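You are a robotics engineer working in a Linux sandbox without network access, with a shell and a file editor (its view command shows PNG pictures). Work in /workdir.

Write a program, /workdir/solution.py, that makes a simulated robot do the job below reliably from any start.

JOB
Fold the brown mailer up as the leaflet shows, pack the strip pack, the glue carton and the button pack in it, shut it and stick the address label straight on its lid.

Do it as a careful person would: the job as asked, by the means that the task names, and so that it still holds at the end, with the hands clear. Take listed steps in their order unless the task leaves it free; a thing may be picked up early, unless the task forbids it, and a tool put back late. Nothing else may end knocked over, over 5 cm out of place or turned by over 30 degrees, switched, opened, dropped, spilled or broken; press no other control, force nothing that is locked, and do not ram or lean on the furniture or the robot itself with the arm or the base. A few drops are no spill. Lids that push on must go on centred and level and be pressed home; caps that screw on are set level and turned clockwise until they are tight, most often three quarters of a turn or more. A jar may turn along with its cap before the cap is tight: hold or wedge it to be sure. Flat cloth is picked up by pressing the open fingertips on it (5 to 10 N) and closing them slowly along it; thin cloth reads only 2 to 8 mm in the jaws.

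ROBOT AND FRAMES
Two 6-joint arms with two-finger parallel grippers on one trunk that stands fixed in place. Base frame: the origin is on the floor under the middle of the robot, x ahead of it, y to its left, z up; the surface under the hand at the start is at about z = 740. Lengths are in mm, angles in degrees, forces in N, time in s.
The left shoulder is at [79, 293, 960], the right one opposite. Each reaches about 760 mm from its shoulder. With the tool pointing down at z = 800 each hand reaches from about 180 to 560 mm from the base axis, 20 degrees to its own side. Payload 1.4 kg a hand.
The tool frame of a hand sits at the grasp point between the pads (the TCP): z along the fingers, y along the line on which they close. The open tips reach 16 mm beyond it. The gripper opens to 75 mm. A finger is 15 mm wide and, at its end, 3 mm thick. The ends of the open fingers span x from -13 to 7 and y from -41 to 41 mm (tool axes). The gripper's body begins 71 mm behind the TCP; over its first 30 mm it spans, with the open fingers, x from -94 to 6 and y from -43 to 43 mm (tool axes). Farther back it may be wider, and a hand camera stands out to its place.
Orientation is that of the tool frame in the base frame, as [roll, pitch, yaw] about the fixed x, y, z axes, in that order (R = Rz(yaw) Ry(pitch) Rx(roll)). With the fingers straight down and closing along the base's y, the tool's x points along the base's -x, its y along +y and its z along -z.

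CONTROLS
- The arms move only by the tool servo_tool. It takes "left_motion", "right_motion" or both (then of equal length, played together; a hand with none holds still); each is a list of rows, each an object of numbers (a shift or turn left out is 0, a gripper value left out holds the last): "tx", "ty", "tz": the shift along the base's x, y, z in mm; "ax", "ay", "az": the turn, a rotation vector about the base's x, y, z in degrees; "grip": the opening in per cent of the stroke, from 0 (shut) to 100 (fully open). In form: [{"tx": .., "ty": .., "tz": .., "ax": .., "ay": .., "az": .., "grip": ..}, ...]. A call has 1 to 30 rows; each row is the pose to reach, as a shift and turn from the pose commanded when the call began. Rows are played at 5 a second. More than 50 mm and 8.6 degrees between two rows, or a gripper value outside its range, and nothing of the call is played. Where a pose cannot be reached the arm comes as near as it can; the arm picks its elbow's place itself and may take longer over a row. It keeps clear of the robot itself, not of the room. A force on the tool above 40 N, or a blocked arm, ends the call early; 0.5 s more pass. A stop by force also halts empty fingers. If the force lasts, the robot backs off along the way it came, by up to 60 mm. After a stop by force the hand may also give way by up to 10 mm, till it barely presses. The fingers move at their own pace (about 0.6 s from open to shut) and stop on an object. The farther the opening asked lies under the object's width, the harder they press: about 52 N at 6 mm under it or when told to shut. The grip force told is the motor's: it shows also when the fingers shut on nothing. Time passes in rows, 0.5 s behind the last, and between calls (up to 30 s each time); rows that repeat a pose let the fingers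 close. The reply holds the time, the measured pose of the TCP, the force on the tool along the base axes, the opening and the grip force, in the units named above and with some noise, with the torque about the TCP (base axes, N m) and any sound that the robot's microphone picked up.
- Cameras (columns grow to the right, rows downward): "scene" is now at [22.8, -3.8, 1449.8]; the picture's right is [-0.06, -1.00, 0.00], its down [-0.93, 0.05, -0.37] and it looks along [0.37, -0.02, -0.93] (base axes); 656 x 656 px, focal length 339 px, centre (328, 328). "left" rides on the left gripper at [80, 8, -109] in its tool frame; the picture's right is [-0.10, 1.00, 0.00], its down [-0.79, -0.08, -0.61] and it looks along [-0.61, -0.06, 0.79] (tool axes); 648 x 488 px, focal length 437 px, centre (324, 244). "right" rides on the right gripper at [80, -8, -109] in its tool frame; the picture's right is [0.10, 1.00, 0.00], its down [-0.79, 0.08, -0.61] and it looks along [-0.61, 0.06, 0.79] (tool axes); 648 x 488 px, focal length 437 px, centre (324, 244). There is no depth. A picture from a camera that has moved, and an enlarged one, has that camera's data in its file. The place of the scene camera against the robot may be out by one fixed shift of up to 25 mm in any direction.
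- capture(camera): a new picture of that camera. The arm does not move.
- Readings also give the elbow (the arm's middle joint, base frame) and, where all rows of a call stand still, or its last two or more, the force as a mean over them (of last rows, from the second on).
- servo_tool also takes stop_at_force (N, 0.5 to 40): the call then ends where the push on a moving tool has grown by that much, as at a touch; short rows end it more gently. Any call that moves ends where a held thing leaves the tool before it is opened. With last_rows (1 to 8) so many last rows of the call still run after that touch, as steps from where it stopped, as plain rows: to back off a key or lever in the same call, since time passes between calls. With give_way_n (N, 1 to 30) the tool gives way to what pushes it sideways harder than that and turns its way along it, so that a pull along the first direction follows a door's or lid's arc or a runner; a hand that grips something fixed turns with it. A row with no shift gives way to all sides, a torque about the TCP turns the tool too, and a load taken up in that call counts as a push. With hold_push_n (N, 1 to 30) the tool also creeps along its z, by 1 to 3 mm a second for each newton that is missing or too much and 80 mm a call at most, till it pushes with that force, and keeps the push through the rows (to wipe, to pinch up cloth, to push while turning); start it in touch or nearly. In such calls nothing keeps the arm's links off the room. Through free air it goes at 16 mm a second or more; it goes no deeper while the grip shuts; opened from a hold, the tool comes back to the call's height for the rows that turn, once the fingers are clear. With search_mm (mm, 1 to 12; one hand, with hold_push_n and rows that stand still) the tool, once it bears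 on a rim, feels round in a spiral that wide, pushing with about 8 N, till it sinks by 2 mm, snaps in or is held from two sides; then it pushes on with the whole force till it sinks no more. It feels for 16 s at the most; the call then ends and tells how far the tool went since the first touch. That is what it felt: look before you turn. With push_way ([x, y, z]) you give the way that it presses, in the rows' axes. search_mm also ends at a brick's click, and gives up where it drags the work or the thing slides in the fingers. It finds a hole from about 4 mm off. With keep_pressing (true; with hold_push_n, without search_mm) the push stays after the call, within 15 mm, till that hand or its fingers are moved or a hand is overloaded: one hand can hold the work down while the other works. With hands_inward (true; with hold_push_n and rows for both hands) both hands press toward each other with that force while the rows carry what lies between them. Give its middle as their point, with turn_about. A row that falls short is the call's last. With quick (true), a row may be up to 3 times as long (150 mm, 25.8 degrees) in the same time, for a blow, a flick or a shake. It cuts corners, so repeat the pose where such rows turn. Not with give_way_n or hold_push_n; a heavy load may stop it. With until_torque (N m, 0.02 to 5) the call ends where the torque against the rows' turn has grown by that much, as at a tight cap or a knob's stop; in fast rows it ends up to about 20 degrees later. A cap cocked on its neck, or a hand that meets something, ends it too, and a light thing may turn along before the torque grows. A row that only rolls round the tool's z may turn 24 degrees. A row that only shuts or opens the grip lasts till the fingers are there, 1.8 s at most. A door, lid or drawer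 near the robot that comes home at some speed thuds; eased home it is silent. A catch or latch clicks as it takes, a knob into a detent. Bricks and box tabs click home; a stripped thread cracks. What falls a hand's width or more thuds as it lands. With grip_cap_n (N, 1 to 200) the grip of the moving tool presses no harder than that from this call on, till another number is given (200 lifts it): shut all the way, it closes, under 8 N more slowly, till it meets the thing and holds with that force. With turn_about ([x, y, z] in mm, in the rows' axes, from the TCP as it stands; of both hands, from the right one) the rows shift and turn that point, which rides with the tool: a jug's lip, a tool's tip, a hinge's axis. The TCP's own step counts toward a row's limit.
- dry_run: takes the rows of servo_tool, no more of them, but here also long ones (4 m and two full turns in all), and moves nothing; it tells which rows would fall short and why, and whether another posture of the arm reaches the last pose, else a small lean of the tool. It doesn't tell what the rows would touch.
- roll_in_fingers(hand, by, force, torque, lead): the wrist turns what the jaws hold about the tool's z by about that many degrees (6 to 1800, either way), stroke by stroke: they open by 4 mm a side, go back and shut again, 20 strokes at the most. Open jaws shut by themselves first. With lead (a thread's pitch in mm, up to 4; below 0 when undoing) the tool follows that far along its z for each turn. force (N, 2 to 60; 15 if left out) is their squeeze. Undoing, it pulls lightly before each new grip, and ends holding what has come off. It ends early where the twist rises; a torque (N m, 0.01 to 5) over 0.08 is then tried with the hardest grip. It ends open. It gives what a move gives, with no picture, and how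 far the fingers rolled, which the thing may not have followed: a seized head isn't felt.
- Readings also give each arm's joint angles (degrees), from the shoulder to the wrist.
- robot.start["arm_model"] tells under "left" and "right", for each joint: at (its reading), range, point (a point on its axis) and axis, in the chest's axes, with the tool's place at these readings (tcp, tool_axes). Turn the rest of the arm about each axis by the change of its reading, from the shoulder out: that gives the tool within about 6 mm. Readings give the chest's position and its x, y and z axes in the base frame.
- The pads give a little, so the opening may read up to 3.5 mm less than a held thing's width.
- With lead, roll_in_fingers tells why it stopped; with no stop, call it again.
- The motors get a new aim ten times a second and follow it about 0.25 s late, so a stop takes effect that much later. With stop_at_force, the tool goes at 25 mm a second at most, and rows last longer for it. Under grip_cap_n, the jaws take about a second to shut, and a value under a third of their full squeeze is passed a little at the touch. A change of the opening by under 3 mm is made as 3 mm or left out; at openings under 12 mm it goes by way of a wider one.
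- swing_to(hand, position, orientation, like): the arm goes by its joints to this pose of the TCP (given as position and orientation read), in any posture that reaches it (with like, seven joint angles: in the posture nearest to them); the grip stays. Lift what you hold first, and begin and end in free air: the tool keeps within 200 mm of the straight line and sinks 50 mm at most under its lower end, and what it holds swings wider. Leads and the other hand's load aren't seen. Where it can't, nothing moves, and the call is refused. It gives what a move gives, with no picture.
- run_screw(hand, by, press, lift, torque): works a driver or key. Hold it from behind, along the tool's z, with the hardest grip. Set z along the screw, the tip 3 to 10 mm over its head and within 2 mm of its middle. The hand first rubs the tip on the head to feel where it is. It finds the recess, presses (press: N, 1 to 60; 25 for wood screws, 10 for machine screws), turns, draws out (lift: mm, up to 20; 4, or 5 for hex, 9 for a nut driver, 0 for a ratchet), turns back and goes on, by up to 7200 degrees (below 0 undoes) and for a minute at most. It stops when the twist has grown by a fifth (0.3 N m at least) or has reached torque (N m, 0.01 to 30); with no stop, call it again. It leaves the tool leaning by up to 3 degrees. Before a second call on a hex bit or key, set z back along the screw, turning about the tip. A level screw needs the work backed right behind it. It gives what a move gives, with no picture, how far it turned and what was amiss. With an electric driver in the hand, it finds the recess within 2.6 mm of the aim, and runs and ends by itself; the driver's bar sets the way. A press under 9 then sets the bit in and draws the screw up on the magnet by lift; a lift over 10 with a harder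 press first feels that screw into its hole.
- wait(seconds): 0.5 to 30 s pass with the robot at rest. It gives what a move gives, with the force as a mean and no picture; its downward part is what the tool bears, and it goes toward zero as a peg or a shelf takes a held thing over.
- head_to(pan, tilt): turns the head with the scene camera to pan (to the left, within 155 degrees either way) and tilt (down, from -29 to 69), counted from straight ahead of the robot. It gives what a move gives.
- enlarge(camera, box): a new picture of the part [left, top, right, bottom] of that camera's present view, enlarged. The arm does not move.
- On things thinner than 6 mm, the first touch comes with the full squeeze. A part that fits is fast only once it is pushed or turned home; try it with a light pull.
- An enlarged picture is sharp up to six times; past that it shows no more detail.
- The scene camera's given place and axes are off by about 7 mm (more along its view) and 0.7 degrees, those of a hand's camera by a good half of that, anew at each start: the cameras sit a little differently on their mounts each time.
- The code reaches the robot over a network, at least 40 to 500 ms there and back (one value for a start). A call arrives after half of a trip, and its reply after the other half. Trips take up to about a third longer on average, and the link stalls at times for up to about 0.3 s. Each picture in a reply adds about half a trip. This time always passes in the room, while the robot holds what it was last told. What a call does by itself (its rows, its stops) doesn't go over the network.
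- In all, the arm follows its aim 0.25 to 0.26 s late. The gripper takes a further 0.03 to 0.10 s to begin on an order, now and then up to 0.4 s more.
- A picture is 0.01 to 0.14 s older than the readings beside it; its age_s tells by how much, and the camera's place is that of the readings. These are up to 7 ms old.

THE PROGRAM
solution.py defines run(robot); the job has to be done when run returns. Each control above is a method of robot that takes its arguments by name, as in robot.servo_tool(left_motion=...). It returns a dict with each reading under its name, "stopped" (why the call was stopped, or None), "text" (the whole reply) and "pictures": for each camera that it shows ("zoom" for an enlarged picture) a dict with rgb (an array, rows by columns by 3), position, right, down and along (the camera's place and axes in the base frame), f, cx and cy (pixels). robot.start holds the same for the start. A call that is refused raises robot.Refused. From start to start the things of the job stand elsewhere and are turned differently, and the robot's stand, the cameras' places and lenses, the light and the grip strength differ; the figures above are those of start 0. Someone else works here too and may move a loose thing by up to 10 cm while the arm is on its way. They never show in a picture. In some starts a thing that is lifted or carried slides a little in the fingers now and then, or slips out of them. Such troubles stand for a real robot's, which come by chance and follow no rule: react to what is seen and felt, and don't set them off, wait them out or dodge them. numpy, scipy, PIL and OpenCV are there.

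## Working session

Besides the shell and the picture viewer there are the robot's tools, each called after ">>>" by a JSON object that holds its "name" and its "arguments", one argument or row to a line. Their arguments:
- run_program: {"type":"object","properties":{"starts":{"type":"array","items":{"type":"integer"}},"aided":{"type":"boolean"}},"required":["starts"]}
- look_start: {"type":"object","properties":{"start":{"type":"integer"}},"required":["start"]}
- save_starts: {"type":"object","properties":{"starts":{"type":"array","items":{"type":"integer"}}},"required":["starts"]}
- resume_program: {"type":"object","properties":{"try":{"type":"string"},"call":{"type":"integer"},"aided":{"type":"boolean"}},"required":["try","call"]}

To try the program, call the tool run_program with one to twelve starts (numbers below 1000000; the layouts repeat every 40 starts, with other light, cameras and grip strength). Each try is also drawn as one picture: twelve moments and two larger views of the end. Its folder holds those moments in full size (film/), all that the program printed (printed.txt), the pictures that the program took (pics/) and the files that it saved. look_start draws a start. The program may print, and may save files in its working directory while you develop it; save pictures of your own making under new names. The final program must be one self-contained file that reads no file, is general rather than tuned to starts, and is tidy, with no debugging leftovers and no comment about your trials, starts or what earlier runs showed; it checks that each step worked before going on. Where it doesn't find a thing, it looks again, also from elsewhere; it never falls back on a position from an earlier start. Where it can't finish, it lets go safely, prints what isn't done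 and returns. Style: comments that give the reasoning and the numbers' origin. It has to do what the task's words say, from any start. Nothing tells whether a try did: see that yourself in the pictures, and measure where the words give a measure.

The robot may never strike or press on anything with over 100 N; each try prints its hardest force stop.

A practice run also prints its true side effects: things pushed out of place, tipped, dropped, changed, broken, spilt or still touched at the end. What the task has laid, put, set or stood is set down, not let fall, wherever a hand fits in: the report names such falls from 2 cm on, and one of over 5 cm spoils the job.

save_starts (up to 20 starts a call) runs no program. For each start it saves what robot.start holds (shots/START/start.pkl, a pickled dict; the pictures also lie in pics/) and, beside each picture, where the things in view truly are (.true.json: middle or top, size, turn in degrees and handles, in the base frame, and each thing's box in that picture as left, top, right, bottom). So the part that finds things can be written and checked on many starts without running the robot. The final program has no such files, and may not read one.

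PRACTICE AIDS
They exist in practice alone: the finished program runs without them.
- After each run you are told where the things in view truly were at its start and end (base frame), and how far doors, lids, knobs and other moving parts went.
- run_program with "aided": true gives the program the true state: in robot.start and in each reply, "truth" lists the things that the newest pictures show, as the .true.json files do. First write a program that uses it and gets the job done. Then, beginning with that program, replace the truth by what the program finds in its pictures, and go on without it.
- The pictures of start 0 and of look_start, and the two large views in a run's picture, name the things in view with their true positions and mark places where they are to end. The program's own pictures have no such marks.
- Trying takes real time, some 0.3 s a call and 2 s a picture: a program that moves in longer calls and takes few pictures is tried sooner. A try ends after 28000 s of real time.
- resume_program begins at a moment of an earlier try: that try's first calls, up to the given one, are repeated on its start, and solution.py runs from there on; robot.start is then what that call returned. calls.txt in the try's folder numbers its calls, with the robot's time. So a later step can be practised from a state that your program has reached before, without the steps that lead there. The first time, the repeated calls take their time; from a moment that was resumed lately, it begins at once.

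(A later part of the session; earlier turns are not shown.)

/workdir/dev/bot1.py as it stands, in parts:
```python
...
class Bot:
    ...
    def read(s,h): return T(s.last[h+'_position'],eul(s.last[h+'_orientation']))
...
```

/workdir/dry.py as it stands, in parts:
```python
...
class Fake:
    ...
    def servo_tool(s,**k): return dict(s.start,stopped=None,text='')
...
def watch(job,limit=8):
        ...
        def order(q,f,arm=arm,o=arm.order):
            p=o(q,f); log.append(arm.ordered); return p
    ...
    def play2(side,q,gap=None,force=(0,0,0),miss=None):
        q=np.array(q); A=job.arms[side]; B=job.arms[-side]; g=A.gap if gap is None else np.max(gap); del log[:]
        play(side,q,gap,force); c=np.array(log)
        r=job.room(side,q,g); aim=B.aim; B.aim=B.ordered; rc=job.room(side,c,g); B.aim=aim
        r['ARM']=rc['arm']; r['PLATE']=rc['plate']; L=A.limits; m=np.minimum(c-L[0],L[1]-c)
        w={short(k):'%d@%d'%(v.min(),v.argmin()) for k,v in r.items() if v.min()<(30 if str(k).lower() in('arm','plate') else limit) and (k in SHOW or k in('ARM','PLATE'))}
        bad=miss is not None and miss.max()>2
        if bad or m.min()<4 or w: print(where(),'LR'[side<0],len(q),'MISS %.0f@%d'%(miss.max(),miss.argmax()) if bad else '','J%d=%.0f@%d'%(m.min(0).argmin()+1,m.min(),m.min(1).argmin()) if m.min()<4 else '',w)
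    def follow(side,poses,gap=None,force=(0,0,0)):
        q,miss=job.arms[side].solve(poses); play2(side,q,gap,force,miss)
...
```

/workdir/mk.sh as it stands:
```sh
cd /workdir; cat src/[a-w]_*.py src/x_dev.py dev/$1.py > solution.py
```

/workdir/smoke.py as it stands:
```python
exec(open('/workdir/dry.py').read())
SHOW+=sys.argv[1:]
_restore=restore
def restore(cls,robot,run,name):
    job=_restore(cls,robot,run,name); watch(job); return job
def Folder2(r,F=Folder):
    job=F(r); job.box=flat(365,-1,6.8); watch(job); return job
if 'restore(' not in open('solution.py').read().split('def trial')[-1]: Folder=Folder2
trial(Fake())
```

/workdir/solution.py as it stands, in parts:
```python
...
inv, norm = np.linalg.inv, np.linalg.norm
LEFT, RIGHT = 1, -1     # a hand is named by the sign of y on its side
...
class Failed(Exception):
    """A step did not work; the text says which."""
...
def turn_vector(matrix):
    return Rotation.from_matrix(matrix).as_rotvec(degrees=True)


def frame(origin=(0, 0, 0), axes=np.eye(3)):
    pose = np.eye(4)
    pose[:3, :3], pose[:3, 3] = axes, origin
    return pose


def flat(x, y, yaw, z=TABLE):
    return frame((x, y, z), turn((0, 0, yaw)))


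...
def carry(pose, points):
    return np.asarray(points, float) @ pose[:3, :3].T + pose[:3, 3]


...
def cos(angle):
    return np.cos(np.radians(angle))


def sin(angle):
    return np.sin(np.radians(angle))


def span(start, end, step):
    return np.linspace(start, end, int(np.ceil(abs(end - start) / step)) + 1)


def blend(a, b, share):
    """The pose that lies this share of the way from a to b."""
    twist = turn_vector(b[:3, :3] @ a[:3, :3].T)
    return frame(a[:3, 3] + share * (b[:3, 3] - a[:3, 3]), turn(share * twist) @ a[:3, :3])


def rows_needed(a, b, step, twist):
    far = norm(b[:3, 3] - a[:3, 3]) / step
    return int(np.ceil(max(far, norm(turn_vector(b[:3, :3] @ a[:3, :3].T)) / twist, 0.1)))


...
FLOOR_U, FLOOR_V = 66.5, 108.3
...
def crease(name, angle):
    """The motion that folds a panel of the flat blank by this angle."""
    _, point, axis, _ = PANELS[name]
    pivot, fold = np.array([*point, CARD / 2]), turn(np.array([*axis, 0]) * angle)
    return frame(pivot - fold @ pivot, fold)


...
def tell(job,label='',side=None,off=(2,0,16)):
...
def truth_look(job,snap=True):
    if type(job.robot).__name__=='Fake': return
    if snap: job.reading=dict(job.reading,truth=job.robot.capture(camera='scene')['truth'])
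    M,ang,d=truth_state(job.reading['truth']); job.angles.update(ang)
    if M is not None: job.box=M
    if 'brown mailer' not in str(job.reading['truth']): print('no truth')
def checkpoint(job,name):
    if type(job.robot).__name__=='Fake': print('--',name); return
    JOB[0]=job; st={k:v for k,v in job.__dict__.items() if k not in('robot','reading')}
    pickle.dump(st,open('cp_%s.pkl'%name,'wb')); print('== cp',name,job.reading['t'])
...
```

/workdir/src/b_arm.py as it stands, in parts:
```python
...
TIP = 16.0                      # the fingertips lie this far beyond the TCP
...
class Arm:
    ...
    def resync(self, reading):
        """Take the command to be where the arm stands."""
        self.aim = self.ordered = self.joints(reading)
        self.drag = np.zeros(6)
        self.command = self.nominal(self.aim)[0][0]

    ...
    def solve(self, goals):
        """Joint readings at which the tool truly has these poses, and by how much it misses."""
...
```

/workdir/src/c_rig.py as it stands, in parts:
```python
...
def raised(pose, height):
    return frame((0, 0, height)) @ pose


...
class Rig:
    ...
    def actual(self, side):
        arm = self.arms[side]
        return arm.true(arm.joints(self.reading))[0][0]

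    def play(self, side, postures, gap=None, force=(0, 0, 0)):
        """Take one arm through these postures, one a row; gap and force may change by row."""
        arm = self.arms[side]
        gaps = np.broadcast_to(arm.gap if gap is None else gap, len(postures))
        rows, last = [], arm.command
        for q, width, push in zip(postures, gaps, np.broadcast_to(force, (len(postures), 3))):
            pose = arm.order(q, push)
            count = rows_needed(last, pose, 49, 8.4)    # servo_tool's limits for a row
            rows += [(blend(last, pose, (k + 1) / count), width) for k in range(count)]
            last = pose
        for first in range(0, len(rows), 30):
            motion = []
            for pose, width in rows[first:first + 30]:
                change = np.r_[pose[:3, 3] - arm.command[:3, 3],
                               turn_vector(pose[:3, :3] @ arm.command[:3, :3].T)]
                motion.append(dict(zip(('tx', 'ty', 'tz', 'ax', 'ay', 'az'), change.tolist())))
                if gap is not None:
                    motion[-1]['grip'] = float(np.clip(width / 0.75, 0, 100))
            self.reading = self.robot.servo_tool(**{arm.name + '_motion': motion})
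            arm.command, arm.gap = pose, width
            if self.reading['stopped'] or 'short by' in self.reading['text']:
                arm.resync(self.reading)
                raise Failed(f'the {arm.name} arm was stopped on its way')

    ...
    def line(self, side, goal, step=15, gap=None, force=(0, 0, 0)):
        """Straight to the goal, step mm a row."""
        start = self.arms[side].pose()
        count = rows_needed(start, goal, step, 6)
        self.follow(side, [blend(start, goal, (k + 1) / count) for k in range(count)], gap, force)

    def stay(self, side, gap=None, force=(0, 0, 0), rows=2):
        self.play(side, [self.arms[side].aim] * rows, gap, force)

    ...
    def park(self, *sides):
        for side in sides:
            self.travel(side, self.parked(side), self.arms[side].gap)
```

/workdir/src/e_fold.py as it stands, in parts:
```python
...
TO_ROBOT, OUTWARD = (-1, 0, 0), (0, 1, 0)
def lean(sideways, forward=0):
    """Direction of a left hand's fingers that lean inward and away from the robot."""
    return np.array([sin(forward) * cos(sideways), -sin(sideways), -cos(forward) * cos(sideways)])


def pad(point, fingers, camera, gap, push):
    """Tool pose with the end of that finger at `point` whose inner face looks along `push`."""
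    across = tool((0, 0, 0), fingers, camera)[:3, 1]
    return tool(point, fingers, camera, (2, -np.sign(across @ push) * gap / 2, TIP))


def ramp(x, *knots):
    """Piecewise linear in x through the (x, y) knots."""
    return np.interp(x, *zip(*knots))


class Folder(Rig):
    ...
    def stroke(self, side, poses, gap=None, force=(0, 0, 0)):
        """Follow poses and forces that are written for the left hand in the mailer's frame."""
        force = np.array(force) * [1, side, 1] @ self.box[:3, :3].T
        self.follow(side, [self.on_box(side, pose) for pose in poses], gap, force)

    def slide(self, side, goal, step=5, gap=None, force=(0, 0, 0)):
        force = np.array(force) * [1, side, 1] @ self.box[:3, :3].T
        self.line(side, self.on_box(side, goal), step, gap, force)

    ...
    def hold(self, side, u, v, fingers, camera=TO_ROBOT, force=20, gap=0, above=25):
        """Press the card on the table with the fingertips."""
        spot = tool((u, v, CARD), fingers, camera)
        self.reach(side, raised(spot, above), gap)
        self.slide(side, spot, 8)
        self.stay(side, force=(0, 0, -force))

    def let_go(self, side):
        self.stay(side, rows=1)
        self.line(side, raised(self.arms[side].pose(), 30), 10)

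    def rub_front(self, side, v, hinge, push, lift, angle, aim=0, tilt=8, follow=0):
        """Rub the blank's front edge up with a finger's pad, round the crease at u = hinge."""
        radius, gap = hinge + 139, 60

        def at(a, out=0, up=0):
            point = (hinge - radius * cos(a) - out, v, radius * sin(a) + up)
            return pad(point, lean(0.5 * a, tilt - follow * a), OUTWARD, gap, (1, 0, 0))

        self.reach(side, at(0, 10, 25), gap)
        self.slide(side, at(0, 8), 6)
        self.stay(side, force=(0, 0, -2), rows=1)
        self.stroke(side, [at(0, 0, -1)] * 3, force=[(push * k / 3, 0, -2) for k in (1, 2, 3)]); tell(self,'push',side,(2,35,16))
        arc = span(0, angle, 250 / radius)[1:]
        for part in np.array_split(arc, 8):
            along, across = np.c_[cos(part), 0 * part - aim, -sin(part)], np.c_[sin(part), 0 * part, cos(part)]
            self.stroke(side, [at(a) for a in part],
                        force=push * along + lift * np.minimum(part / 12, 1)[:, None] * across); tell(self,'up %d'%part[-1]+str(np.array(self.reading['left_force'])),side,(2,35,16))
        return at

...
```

>>> {"name": "resume_program", "arguments": {
  "try": "026_start36",
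  "call": 44,
  "aided": true
}}

```text
start 36: the program ran to its end; ended at 158 s after 27 calls; force stops 0; side effects: none; picture: runs/030_start36/film.png
truly, at the start (base frame, mm): brown mailer middle [365.0, -1.0, 741.0], turned -83.0 degrees; strip pack middle [617.0, 342.0, 757.0], turned -90.0 degrees; brown mailer inside top [369.0, 0.0, 743.0], turned -83.0 degrees; glue carton middle [542.0, 343.0, 757.0], turned -90.0 degrees; button pack middle [467.0, 343.0, 757.0], turned -90.0 degrees; address label middle [374.0, -343.0, 815.0], turned -82.0 degrees; brown mailer right front ear middle [280.0, -147.0, 741.0], turned to -0.0 degrees (shut 90.0, open 0.0); brown mailer right outer wall middle [382.0, -145.0, 741.0], turned to 0.0 degrees (shut 90.0, open 0.0); brown mailer front wall middle [263.0, -13.0, 741.0], turned to 0.0 degrees (shut 90.0, open 0.0); brown mailer right wall top middle [387.0, -184.0, 741.0], turned to 0.0 degrees (shut 90.0, open 0.0); brown mailer right inner wall middle [391.0, -223.0, 741.0], turned to 0.0 degrees (shut 90.0, open 0.0); brown mailer right back ear middle [482.0, -123.0, 741.0], turned to 0.0 degrees (shut 90.0, open 0.0); brown mailer back wall middle [467.0, 11.0, 741.0], turned to -0.0 degrees (shut 90.0, open 0.0); brown mailer left front ear middle [248.0, 121.0, 741.0], turned to -0.0 degrees (shut 90.0, open 0.0); label feeder middle [406.0, -338.0, 777.0], turned -82.0 degrees; brown mailer left outer wall middle [348.0, 143.0, 741.0], turned to 0.0 degrees (shut 90.0, open 0.0)
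truly, at the end (base frame, mm): brown mailer middle [343.0, -10.0, 741.0], turned -93.0 degrees; strip pack middle [617.0, 342.0, 757.0], turned -90.0 degrees; brown mailer inside top [347.0, -10.0, 743.0], turned -93.0 degrees; glue carton middle [542.0, 343.0, 757.0], turned -90.0 degrees; button pack middle [467.0, 343.0, 757.0], turned -90.0 degrees; address label middle [374.0, -343.0, 815.0], turned -82.0 degrees; label feeder middle [406.0, -338.0, 777.0], turned -82.0 degrees; brown mailer right inner wall middle [332.0, -234.0, 742.0], turned to -0.0 degrees (shut 90.0, open 0.0); brown mailer left inner wall middle [353.0, 214.0, 742.0], turned to 0.0 degrees (shut 90.0, open 0.0); brown mailer right lid wing middle [412.0, -138.0, 880.0], turned to 0.2 degrees (shut 90.0, open 0.0); brown mailer right wall top middle [334.0, -195.0, 742.0], turned to 0.0 degrees (shut 90.0, open 0.0); brown mailer left wall top middle [351.0, 174.0, 742.0], turned to 0.0 degrees (shut 90.0, open 0.0); brown mailer left lid wing middle [424.0, 111.0, 880.0], turned to 0.5 degrees (shut 90.0, open 0.0); brown mailer right outer wall middle [336.0, -155.0, 742.0], turned to 0.0 degrees (shut 90.0, open 0.0); order picking board middle [542.0, 343.0, 744.0], turned -90.0 degrees; brown mailer right back ear middle [412.0, -148.0, 776.0], turned to -13.0 degrees (shut 90.0, open 0.0)
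truly, parts that move: brown mailer right front ear turns from 90 (shut) to 0 (open) degrees: -0 at the start, -0 to -0 on the way, 0 at the end; brown mailer right outer wall turns from 90 (shut) to 0 (open) degrees: 0 at the start, 0 to 0.8 on the way, 0 at the end; brown mailer front wall turns from 90 (shut) to 0 (open) degrees: 0 at the start, 0 to 1.2 on the way, 0.6 at the end; brown mailer right wall top turns from 90 (shut) to 0 (open) degrees: 0 at the start, -0.1 to 0 on the way, 0 at the end; brown mailer right inner wall turns from 90 (shut) to 0 (open) degrees: 0 at the start, -0.1 to 0 on the way, -0 at the end; brown mailer right back ear turns from 90 (shut) to 0 (open) degrees: 0 at the start, -29.7 to 0.1 on the way, -13 at the end; brown mailer back wall turns from 90 (shut) to 0 (open) degrees: -0 at the start, -0 to 149.4 on the way, 85.6 at the end; brown mailer left front ear turns from 90 (shut) to 0 (open) degrees: -0 at the start, -0.1 to 0.5 on the way, 0.5 at the end
96 hold [-13.4  -3.8  -9.7] box[365.2  -0.4   6.6   0. ]
103 under [-0.3  0.6  1.3]
108 up [-6.1  3.7 -5.8] Lwin=5 back=97 lid=5
110 pinched 2.2 [ 2.   3.1 -1.4] back=94
113 free [ 2.   3.1 -1.2] box[364.   -1.6   6.4   0. ]
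122 up 110 [ 0.8  3.6 -0.4] box[361.   -1.3   6.9   0. ] Lwin=2 Rout=0
124 up 125 [0.9 3.5 1.7] Lwin=-3
126 up 140 [2.9 0.1 2.1] box[361.3  -6.    4.    0. ] Lwin=-14 Lout=-0
130 taken [ 2.  -5.3 -7.1] Rbe=-4 back=137 Lbe=-4
132 opened [-2.5  3.7 -6.2] box[355.9  -8.    1.6   0. ] Lwin=0 Rbe=-1 back=134 Lbe=-1 lid=3
134 out [5.  0.5 2.1]
136 up 156 [7.7 6.9 5.2] box[354.3  -7.9   0.9   0. ] Rbe=-4 back=139
138 up 176 [12.9 21.1 29.3] back=144 Rbe=-14
140 flat [ 9.1 21.6 23.2] Rbe=-30 back=149
143 up 142 [ 3.3 -1.1 -0.5] box[350.2  -8.8  -0.1   0. ] Rbe=-13 back=127
145 up 107 [ 0.1 -2.  -2.2] box[342.8  -9.9  -2.6   0. ] lid=1 back=86
147 up 78 [-1.1 -1.5  0.5]
149 out 
158 end 
== cp back 157.8
```

```bash
cd /workdir
tail -2 runs/030_start36/calls.txt; python3 - <<'E'
s=open('src/c_rig.py').read()
a=s.index('    def play('); b=s.index('    def follow(')
s=s[:a]+'''    def play(self, sides, postures, gap=None, force=(0, 0, 0)):
        """Take one arm, or a pair, through these postures; gap and force may change by row."""
        if sides in self.arms:
            sides, postures = [sides], [postures]
        arms, count = [self.arms[side] for side in sides], len(postures[0])
        rows, last = [], [arm.command for arm in arms]
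        for k, push in enumerate(np.broadcast_to(force, (count, 3))):
            poses = [arm.order(q[k], push) for arm, q in zip(arms, postures)]
            # servo_tool allows 50 mm and 8.6 degrees a row.
            parts = max(rows_needed(a, b, 49, 8.4) for a, b in zip(last, poses))
            width = None if gap is None else np.broadcast_to(gap, count)[k]
            rows += [([blend(a, b, (n + 1) / parts) for a, b in zip(last, poses)], width)
                     for n in range(parts)]
            last = poses
        for first in range(0, len(rows), 30):
            batch = rows[first:first + 30]
            self.reading = self.robot.servo_tool(**{
                arm.name + '_motion': [arm.row(poses[n], width) for poses, width in batch]
                for n, arm in enumerate(arms)})
            for arm, pose in zip(arms, batch[-1][0]):
                arm.command, arm.gap = pose, arm.gap if gap is None else batch[-1][1]
            if self.reading['stopped'] or 'short by' in self.reading['text']:
                for arm in arms:
                    arm.resync(self.reading)
                raise Failed('an arm was stopped on its way')

'''+s[b:]
s=s.replace("if sides in self.arms:","if np.isscalar(sides):")
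open('src/c_rig.py','w').write(s)
s=open('src/b_arm.py').read()
s+='''
    def row(self, pose, gap):
        """The row of servo_tool that commands this pose."""
        change = np.r_[pose[:3, 3] - self.command[:3, 3],
                       turn_vector(pose[:3, :3] @ self.command[:3, :3].T)]
        row = dict(zip(('tx', 'ty', 'tz', 'ax', 'ay', 'az'), change.tolist()))
        if gap is not None:
            row['grip'] = float(np.clip(gap / 0.75, 0, 100))
        return row
'''
open('src/b_arm.py','w').write(s)
s=open('dry.py').read()
s=s.replace("        q=np.array(q); A=job.arms[side]","        if not np.isscalar(side): return play(side,q,gap,force)\n        q=np.array(q); A=job.arms[side]")
open('dry.py','w').write(s)
s=open('src/e_fold.py').read()
s+='''
    def drag(self, goal, spots):
        """Slide the mailer to a new pose under the fingertips of both hands."""
        sides, press = (LEFT, RIGHT), 4
        for side in sides:
            self.hold(side, *spots[side], lean(5), (-1, 0.6, 0), press)
        grips = [inv(self.box) @ self.arms[side].pose() for side in sides]
        before = [carry(self.actual(side), (2, 0, TIP)) for side in sides]
        wanted = carry(goal @ inv(self.box), before)
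        count = rows_needed(self.box, goal, 8, 2.5)
        paths = [[blend(self.box, goal, (k + 1) / count) @ grip for k in range(count)] for grip in grips]
        for _ in range(3):
            self.play(sides, [self.arms[side].solve(path)[0] for side, path in zip(sides, paths)],
                      force=(0, 0, -press))
            # The soft joints trail behind by what the table's friction takes: ask for the rest.
            rest = (wanted - [carry(self.actual(side), (2, 0, TIP)) for side in sides]) * [1, 1, 0]; tell(self,'drag'+str(rest[:,:2].ravel()))
            if np.abs(rest).max() < 2.5:
                break
            paths = [[frame(shift) @ path[-1]] * 2 for shift, path in zip(rest, paths)]
        self.box = goal
        self.play(sides, [self.arms[side].solve([raised(goal @ grip, z) for z in (0, 10, 20, 30)])[0]
                          for side, grip in zip(sides, grips)])

    def fold_front(self, s):
        self.hold(-s, 25, 35, lean(25, 12), (-0.3, 1, 0), 25); tell(self,'hold',-s)
        at = self.rub_front(s, 50, -FLOOR_U, 9, 3.6, 42, 0.2, follow=0.6)
        back = span(42, 14, 4)
        self.stroke(s, [at(a) for a in back], force=[(3 * cos(a), 0, -3 * sin(a)) for a in back]); tell(self,'eased')
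        self.slide(s, at(14, 12), 8); tell(self,'off')

        def push(a, out=0):
            radius = ramp(a, (0, 73), (30, 70), (70, 56))
            low = ramp(a, (0, 0), (70, 0))
            point = carry(crease('front', a), (-FLOOR_U - radius - out, 55, 0))
            point[2] = ramp(a, (10, 3), (70, point[2])) if a < 70 else point[2]
            return pad(point, lean(ramp(a, (30, 10), (110, 28)), 10), OUTWARD, 30, (1, 0, 0))
        self.slide(s, push(12, 10), gap=30)
        for part in np.array_split(span(12, 156, 4), 6):
            self.stroke(s, [push(a) for a in part], force=[(ramp(a, (10, 0), (25, 7), (70, 4.5), (110, 4), (150, 2)), 0, ramp(a, (10, 0), (25, 2), (90, 0), (150, -7))) for a in part]); tell(self,'up %d'%part[-1],s)
        self.stay(s, force=(2, 0, -8), rows=10); tell(self,'flat',s)
        self.stroke(s, [push(a) for a in span(150, 72, 6)]); tell(self,'back',s)
        self.line(s, raised(self.arms[s].pose(), 40)); self.angles['front'] = 88
        self.let_go(-s); tell(self,'free')
'''
s=s.replace("np.array_split(arc, 8)","np.array_split(arc, 3)").replace("'up %d'%part[-1]+str(np.array(self.reading['left_force']))","'up %d'%part[-1]")
open('src/e_fold.py','w').write(s)
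E
cat > dev/f1.py <<'E'
def trial(robot):
    job=restore(Folder,robot,'030_start36','back'); job.box=flat(342.8,-9.9,-2.6)
    job.drag(flat(410,10,0),{1:(-20,190),-1:(-20,190)}); truth_look(job,False); checkpoint(job,'dragged')
    job.fold_front(1); job.park(1,-1); truth_look(job); tell(job,'end'); checkpoint(job,'front')
E
sh mk.sh f1; python3 smoke.py feeder lid tuck back; grep -n "def fold_front\|def rub_front" solution.py
```

```text
70 157.8 s servo_tool
71 158.0 s capture
534 R 20  J4=3@4 {}
-- dragged
553 R 15   {'lid': '-8@14', 'tuck': '-3@14'}
553 R 4   {'lid': '-8@0', 'tuck': '-3@0'}
553 R 2   {'lid': '-8@0', 'tuck': '-3@0'}
472 L 16   {'ARM': '20@15'}
473 L 5   {'ARM': '26@4'}
474 L 1   {'ARM': '24@0'}
475 L 3   {'ARM': '3@2'}
479 L 5   {'arm': '25@4', 'ARM': '-10@0'}
479 L 4   {'arm': '13@3', 'ARM': '3@0'}
479 L 4   {'arm': '-2@3', 'ARM': '16@0'}
556 L 8   {'arm': '-2@0', 'ARM': '22@6'}
567 L 7   {'ARM': '22@5'}
567 L 6   {'ARM': '23@0'}
567 L 6   {'arm': '26@5'}
567 L 6   {'arm': '10@5'}
567 L 6   {'arm': '0@5'}
567 L 6   {'arm': '-12@5'}
568 L 10   {'arm': '-12@0'}
569 L 14   {'arm': '-9@0'}
571 R 1   {'lid': '-8@0', 'tuck': '-3@0'}
571 R 3   {'lid': '-8@2', 'tuck': '-3@2'}
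628 R 30  J4=2@22 {'lid': '-8@0', 'tuck': '-3@0'}
-- front
464:    def rub_front(self, side, v, hinge, push, lift, angle, aim=0, tilt=8, follow=0):
552:    def fold_front(self, s):
```

```bash
cd /workdir && ls && cat mk.sh && cat src/a_geom.py
```

```text
an1.py
an3.py
an4.py
an5.py
dev
dry.py
film.py
fit0.py
fit1.py
fit2.py
geo.py
lay.py
mk.sh
mont.py
off.py
pics
rect.py
runs
shots
side.py
smoke.py
solution.py
src
start0
t1.py
tools_list.py
v
cd /workdir; cat src/[a-w]_*.py src/x_dev.py dev/$1.py > solution.py
import time

import cv2
import numpy as np
from scipy.ndimage import map_coordinates
from scipy.optimize import least_squares
from scipy.spatial.transform import Rotation

inv, norm = np.linalg.inv, np.linalg.norm
LEFT, RIGHT = 1, -1     # a hand is named by the sign of y on its side
TABLE = 740.0


class Failed(Exception):
    """A step did not work; the text says which."""


# ---------------------------------------------------------------- geometry (mm, degrees)

def turn(vector):
    return Rotation.from_rotvec(np.asarray(vector, float), degrees=True).as_matrix()


def turn_vector(matrix):
    return Rotation.from_matrix(matrix).as_rotvec(degrees=True)


def frame(origin=(0, 0, 0), axes=np.eye(3)):
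    pose = np.eye(4)
    pose[:3, :3], pose[:3, 3] = axes, origin
    return pose


def flat(x, y, yaw, z=TABLE):
    return frame((x, y, z), turn((0, 0, yaw)))


def yaw_of(pose):
    return np.degrees(np.arctan2(pose[1, 0], pose[0, 0]))


def carry(pose, points):
    return np.asarray(points, float) @ pose[:3, :3].T + pose[:3, 3]


def unit(vector):
    return np.asarray(vector, float) / norm(vector)


def cos(angle):
    return np.cos(np.radians(angle))


def sin(angle):
    return np.sin(np.radians(angle))


def span(start, end, step):
    return np.linspace(start, end, int(np.ceil(abs(end - start) / step)) + 1)


def blend(a, b, share):
    """The pose that lies this share of the way from a to b."""
    twist = turn_vector(b[:3, :3] @ a[:3, :3].T)
    return frame(a[:3, 3] + share * (b[:3, 3] - a[:3, 3]), turn(share * twist) @ a[:3, :3])


def rows_needed(a, b, step, twist):
    far = norm(b[:3, 3] - a[:3, 3]) / step
    return int(np.ceil(max(far, norm(turn_vector(b[:3, :3] @ a[:3, :3].T)) / twist, 0.1)))


# ---------------------------------------------------------------- the mailer
# Its frame: origin on the table under the middle of the floor panel, u (x) toward the lid,
# v (y) to the left. The outlines are those of the flat blank, measured in the pictures.

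CARD = 2.8
FLOOR_U, FLOOR_V = 66.5, 108.3


def both_halves(half):
    half = np.array(half, float)
    return np.vstack([half, (half * [1, -1])[::-1]])


def blank():
    """name: (parent, a point of the crease, its axis, outline). Paired panels are (name, side)."""
    panels = {
        'floor': (None, None, None, both_halves([(-66.5, 108.3), (66.5, 108.3)])),
        'front': ('floor', (-66.5, 0), (0, 1), both_halves([(-139, 105), (-66.5, 105)])),
        'back': ('floor', (66.5, 0), (0, -1), both_halves([(66.5, 105), (139.6, 105)])),
        'lid': ('back', (139.6, 0), (0, -1), both_halves([(139.6, 97.6), (269.1, 97.6)])),
        'tuck': ('lid', (269.1, 0), (0, -1),
                 both_halves([(269.1, 93), (315, 93), (326, 90), (334, 82), (336.5, 71)]))}
    ear = np.array([(69.5, 105), (137.5, 105), (134.5, 142), (121.5, 166), (73, 166), (69.5, 163)])
    wing = [(142, 97.6), (263, 97.6), (240, 161.5), (195, 161.5), (172, 145), (157, 131),
            (148, 119), (143.5, 108)]
    for s in (LEFT, RIGHT):
        for name, parent, crease, outline in (
                ('front ear', 'front', 105, ear * [-1, 1]), ('back ear', 'back', 105, ear),
                ('wing', 'lid', 97.6, wing),
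                ('outer', 'floor', 108.3, [(-68, 108.3), (68, 108.3), (68, 181.3), (-68, 181.3)]),
                ('top', ('outer', s), 181.3, [(-64, 181.3), (64, 181.3), (64, 188.2), (-64, 188.2)]),
                ('inner', ('top', s), 188.2, [(-64, 188.2), (64, 188.2), (61.3, 258), (-61.3, 258)])):
            panels[name, s] = (parent, (0, s * crease), (s, 0), np.array(outline, float) * [1, s])
    return panels


PANELS = blank()


def crease(name, angle):
    """The motion that folds a panel of the flat blank by this angle."""
    _, point, axis, _ = PANELS[name]
    pivot, fold = np.array([*point, CARD / 2]), turn(np.array([*axis, 0]) * angle)
    return frame(pivot - fold @ pivot, fold)


def panel_frames(pose, angles):
    frames = {'floor': pose}
    for name, (parent, *_) in PANELS.items():
        if parent:
            frames[name] = frames[parent] @ crease(name, angles.get(name, 0))
    return frames


def outward(outline):
    """Unit normals of a convex outline's edges, pointing out."""
    along = np.roll(outline, -1, 0) - outline
    normals = along[:, ::-1] * [1, -1] / norm(along, axis=1)[:, None]
    return normals * np.sign(np.sum(normals * (outline - outline.mean(0)), 1))[:, None]


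def slab_distance(pose, outline, thickness, points):
    """From points to a convex outline that is thickened along its frame's z (never too large)."""
    local, normals = carry(inv(pose), points), outward(outline)
    beside = (local[..., :2] @ normals.T - np.sum(normals * outline, 1)).max(-1)
    above = np.abs(local[..., 2] - thickness / 2) - thickness / 2
    return np.hypot(np.maximum(beside, 0), np.maximum(above, 0))
```

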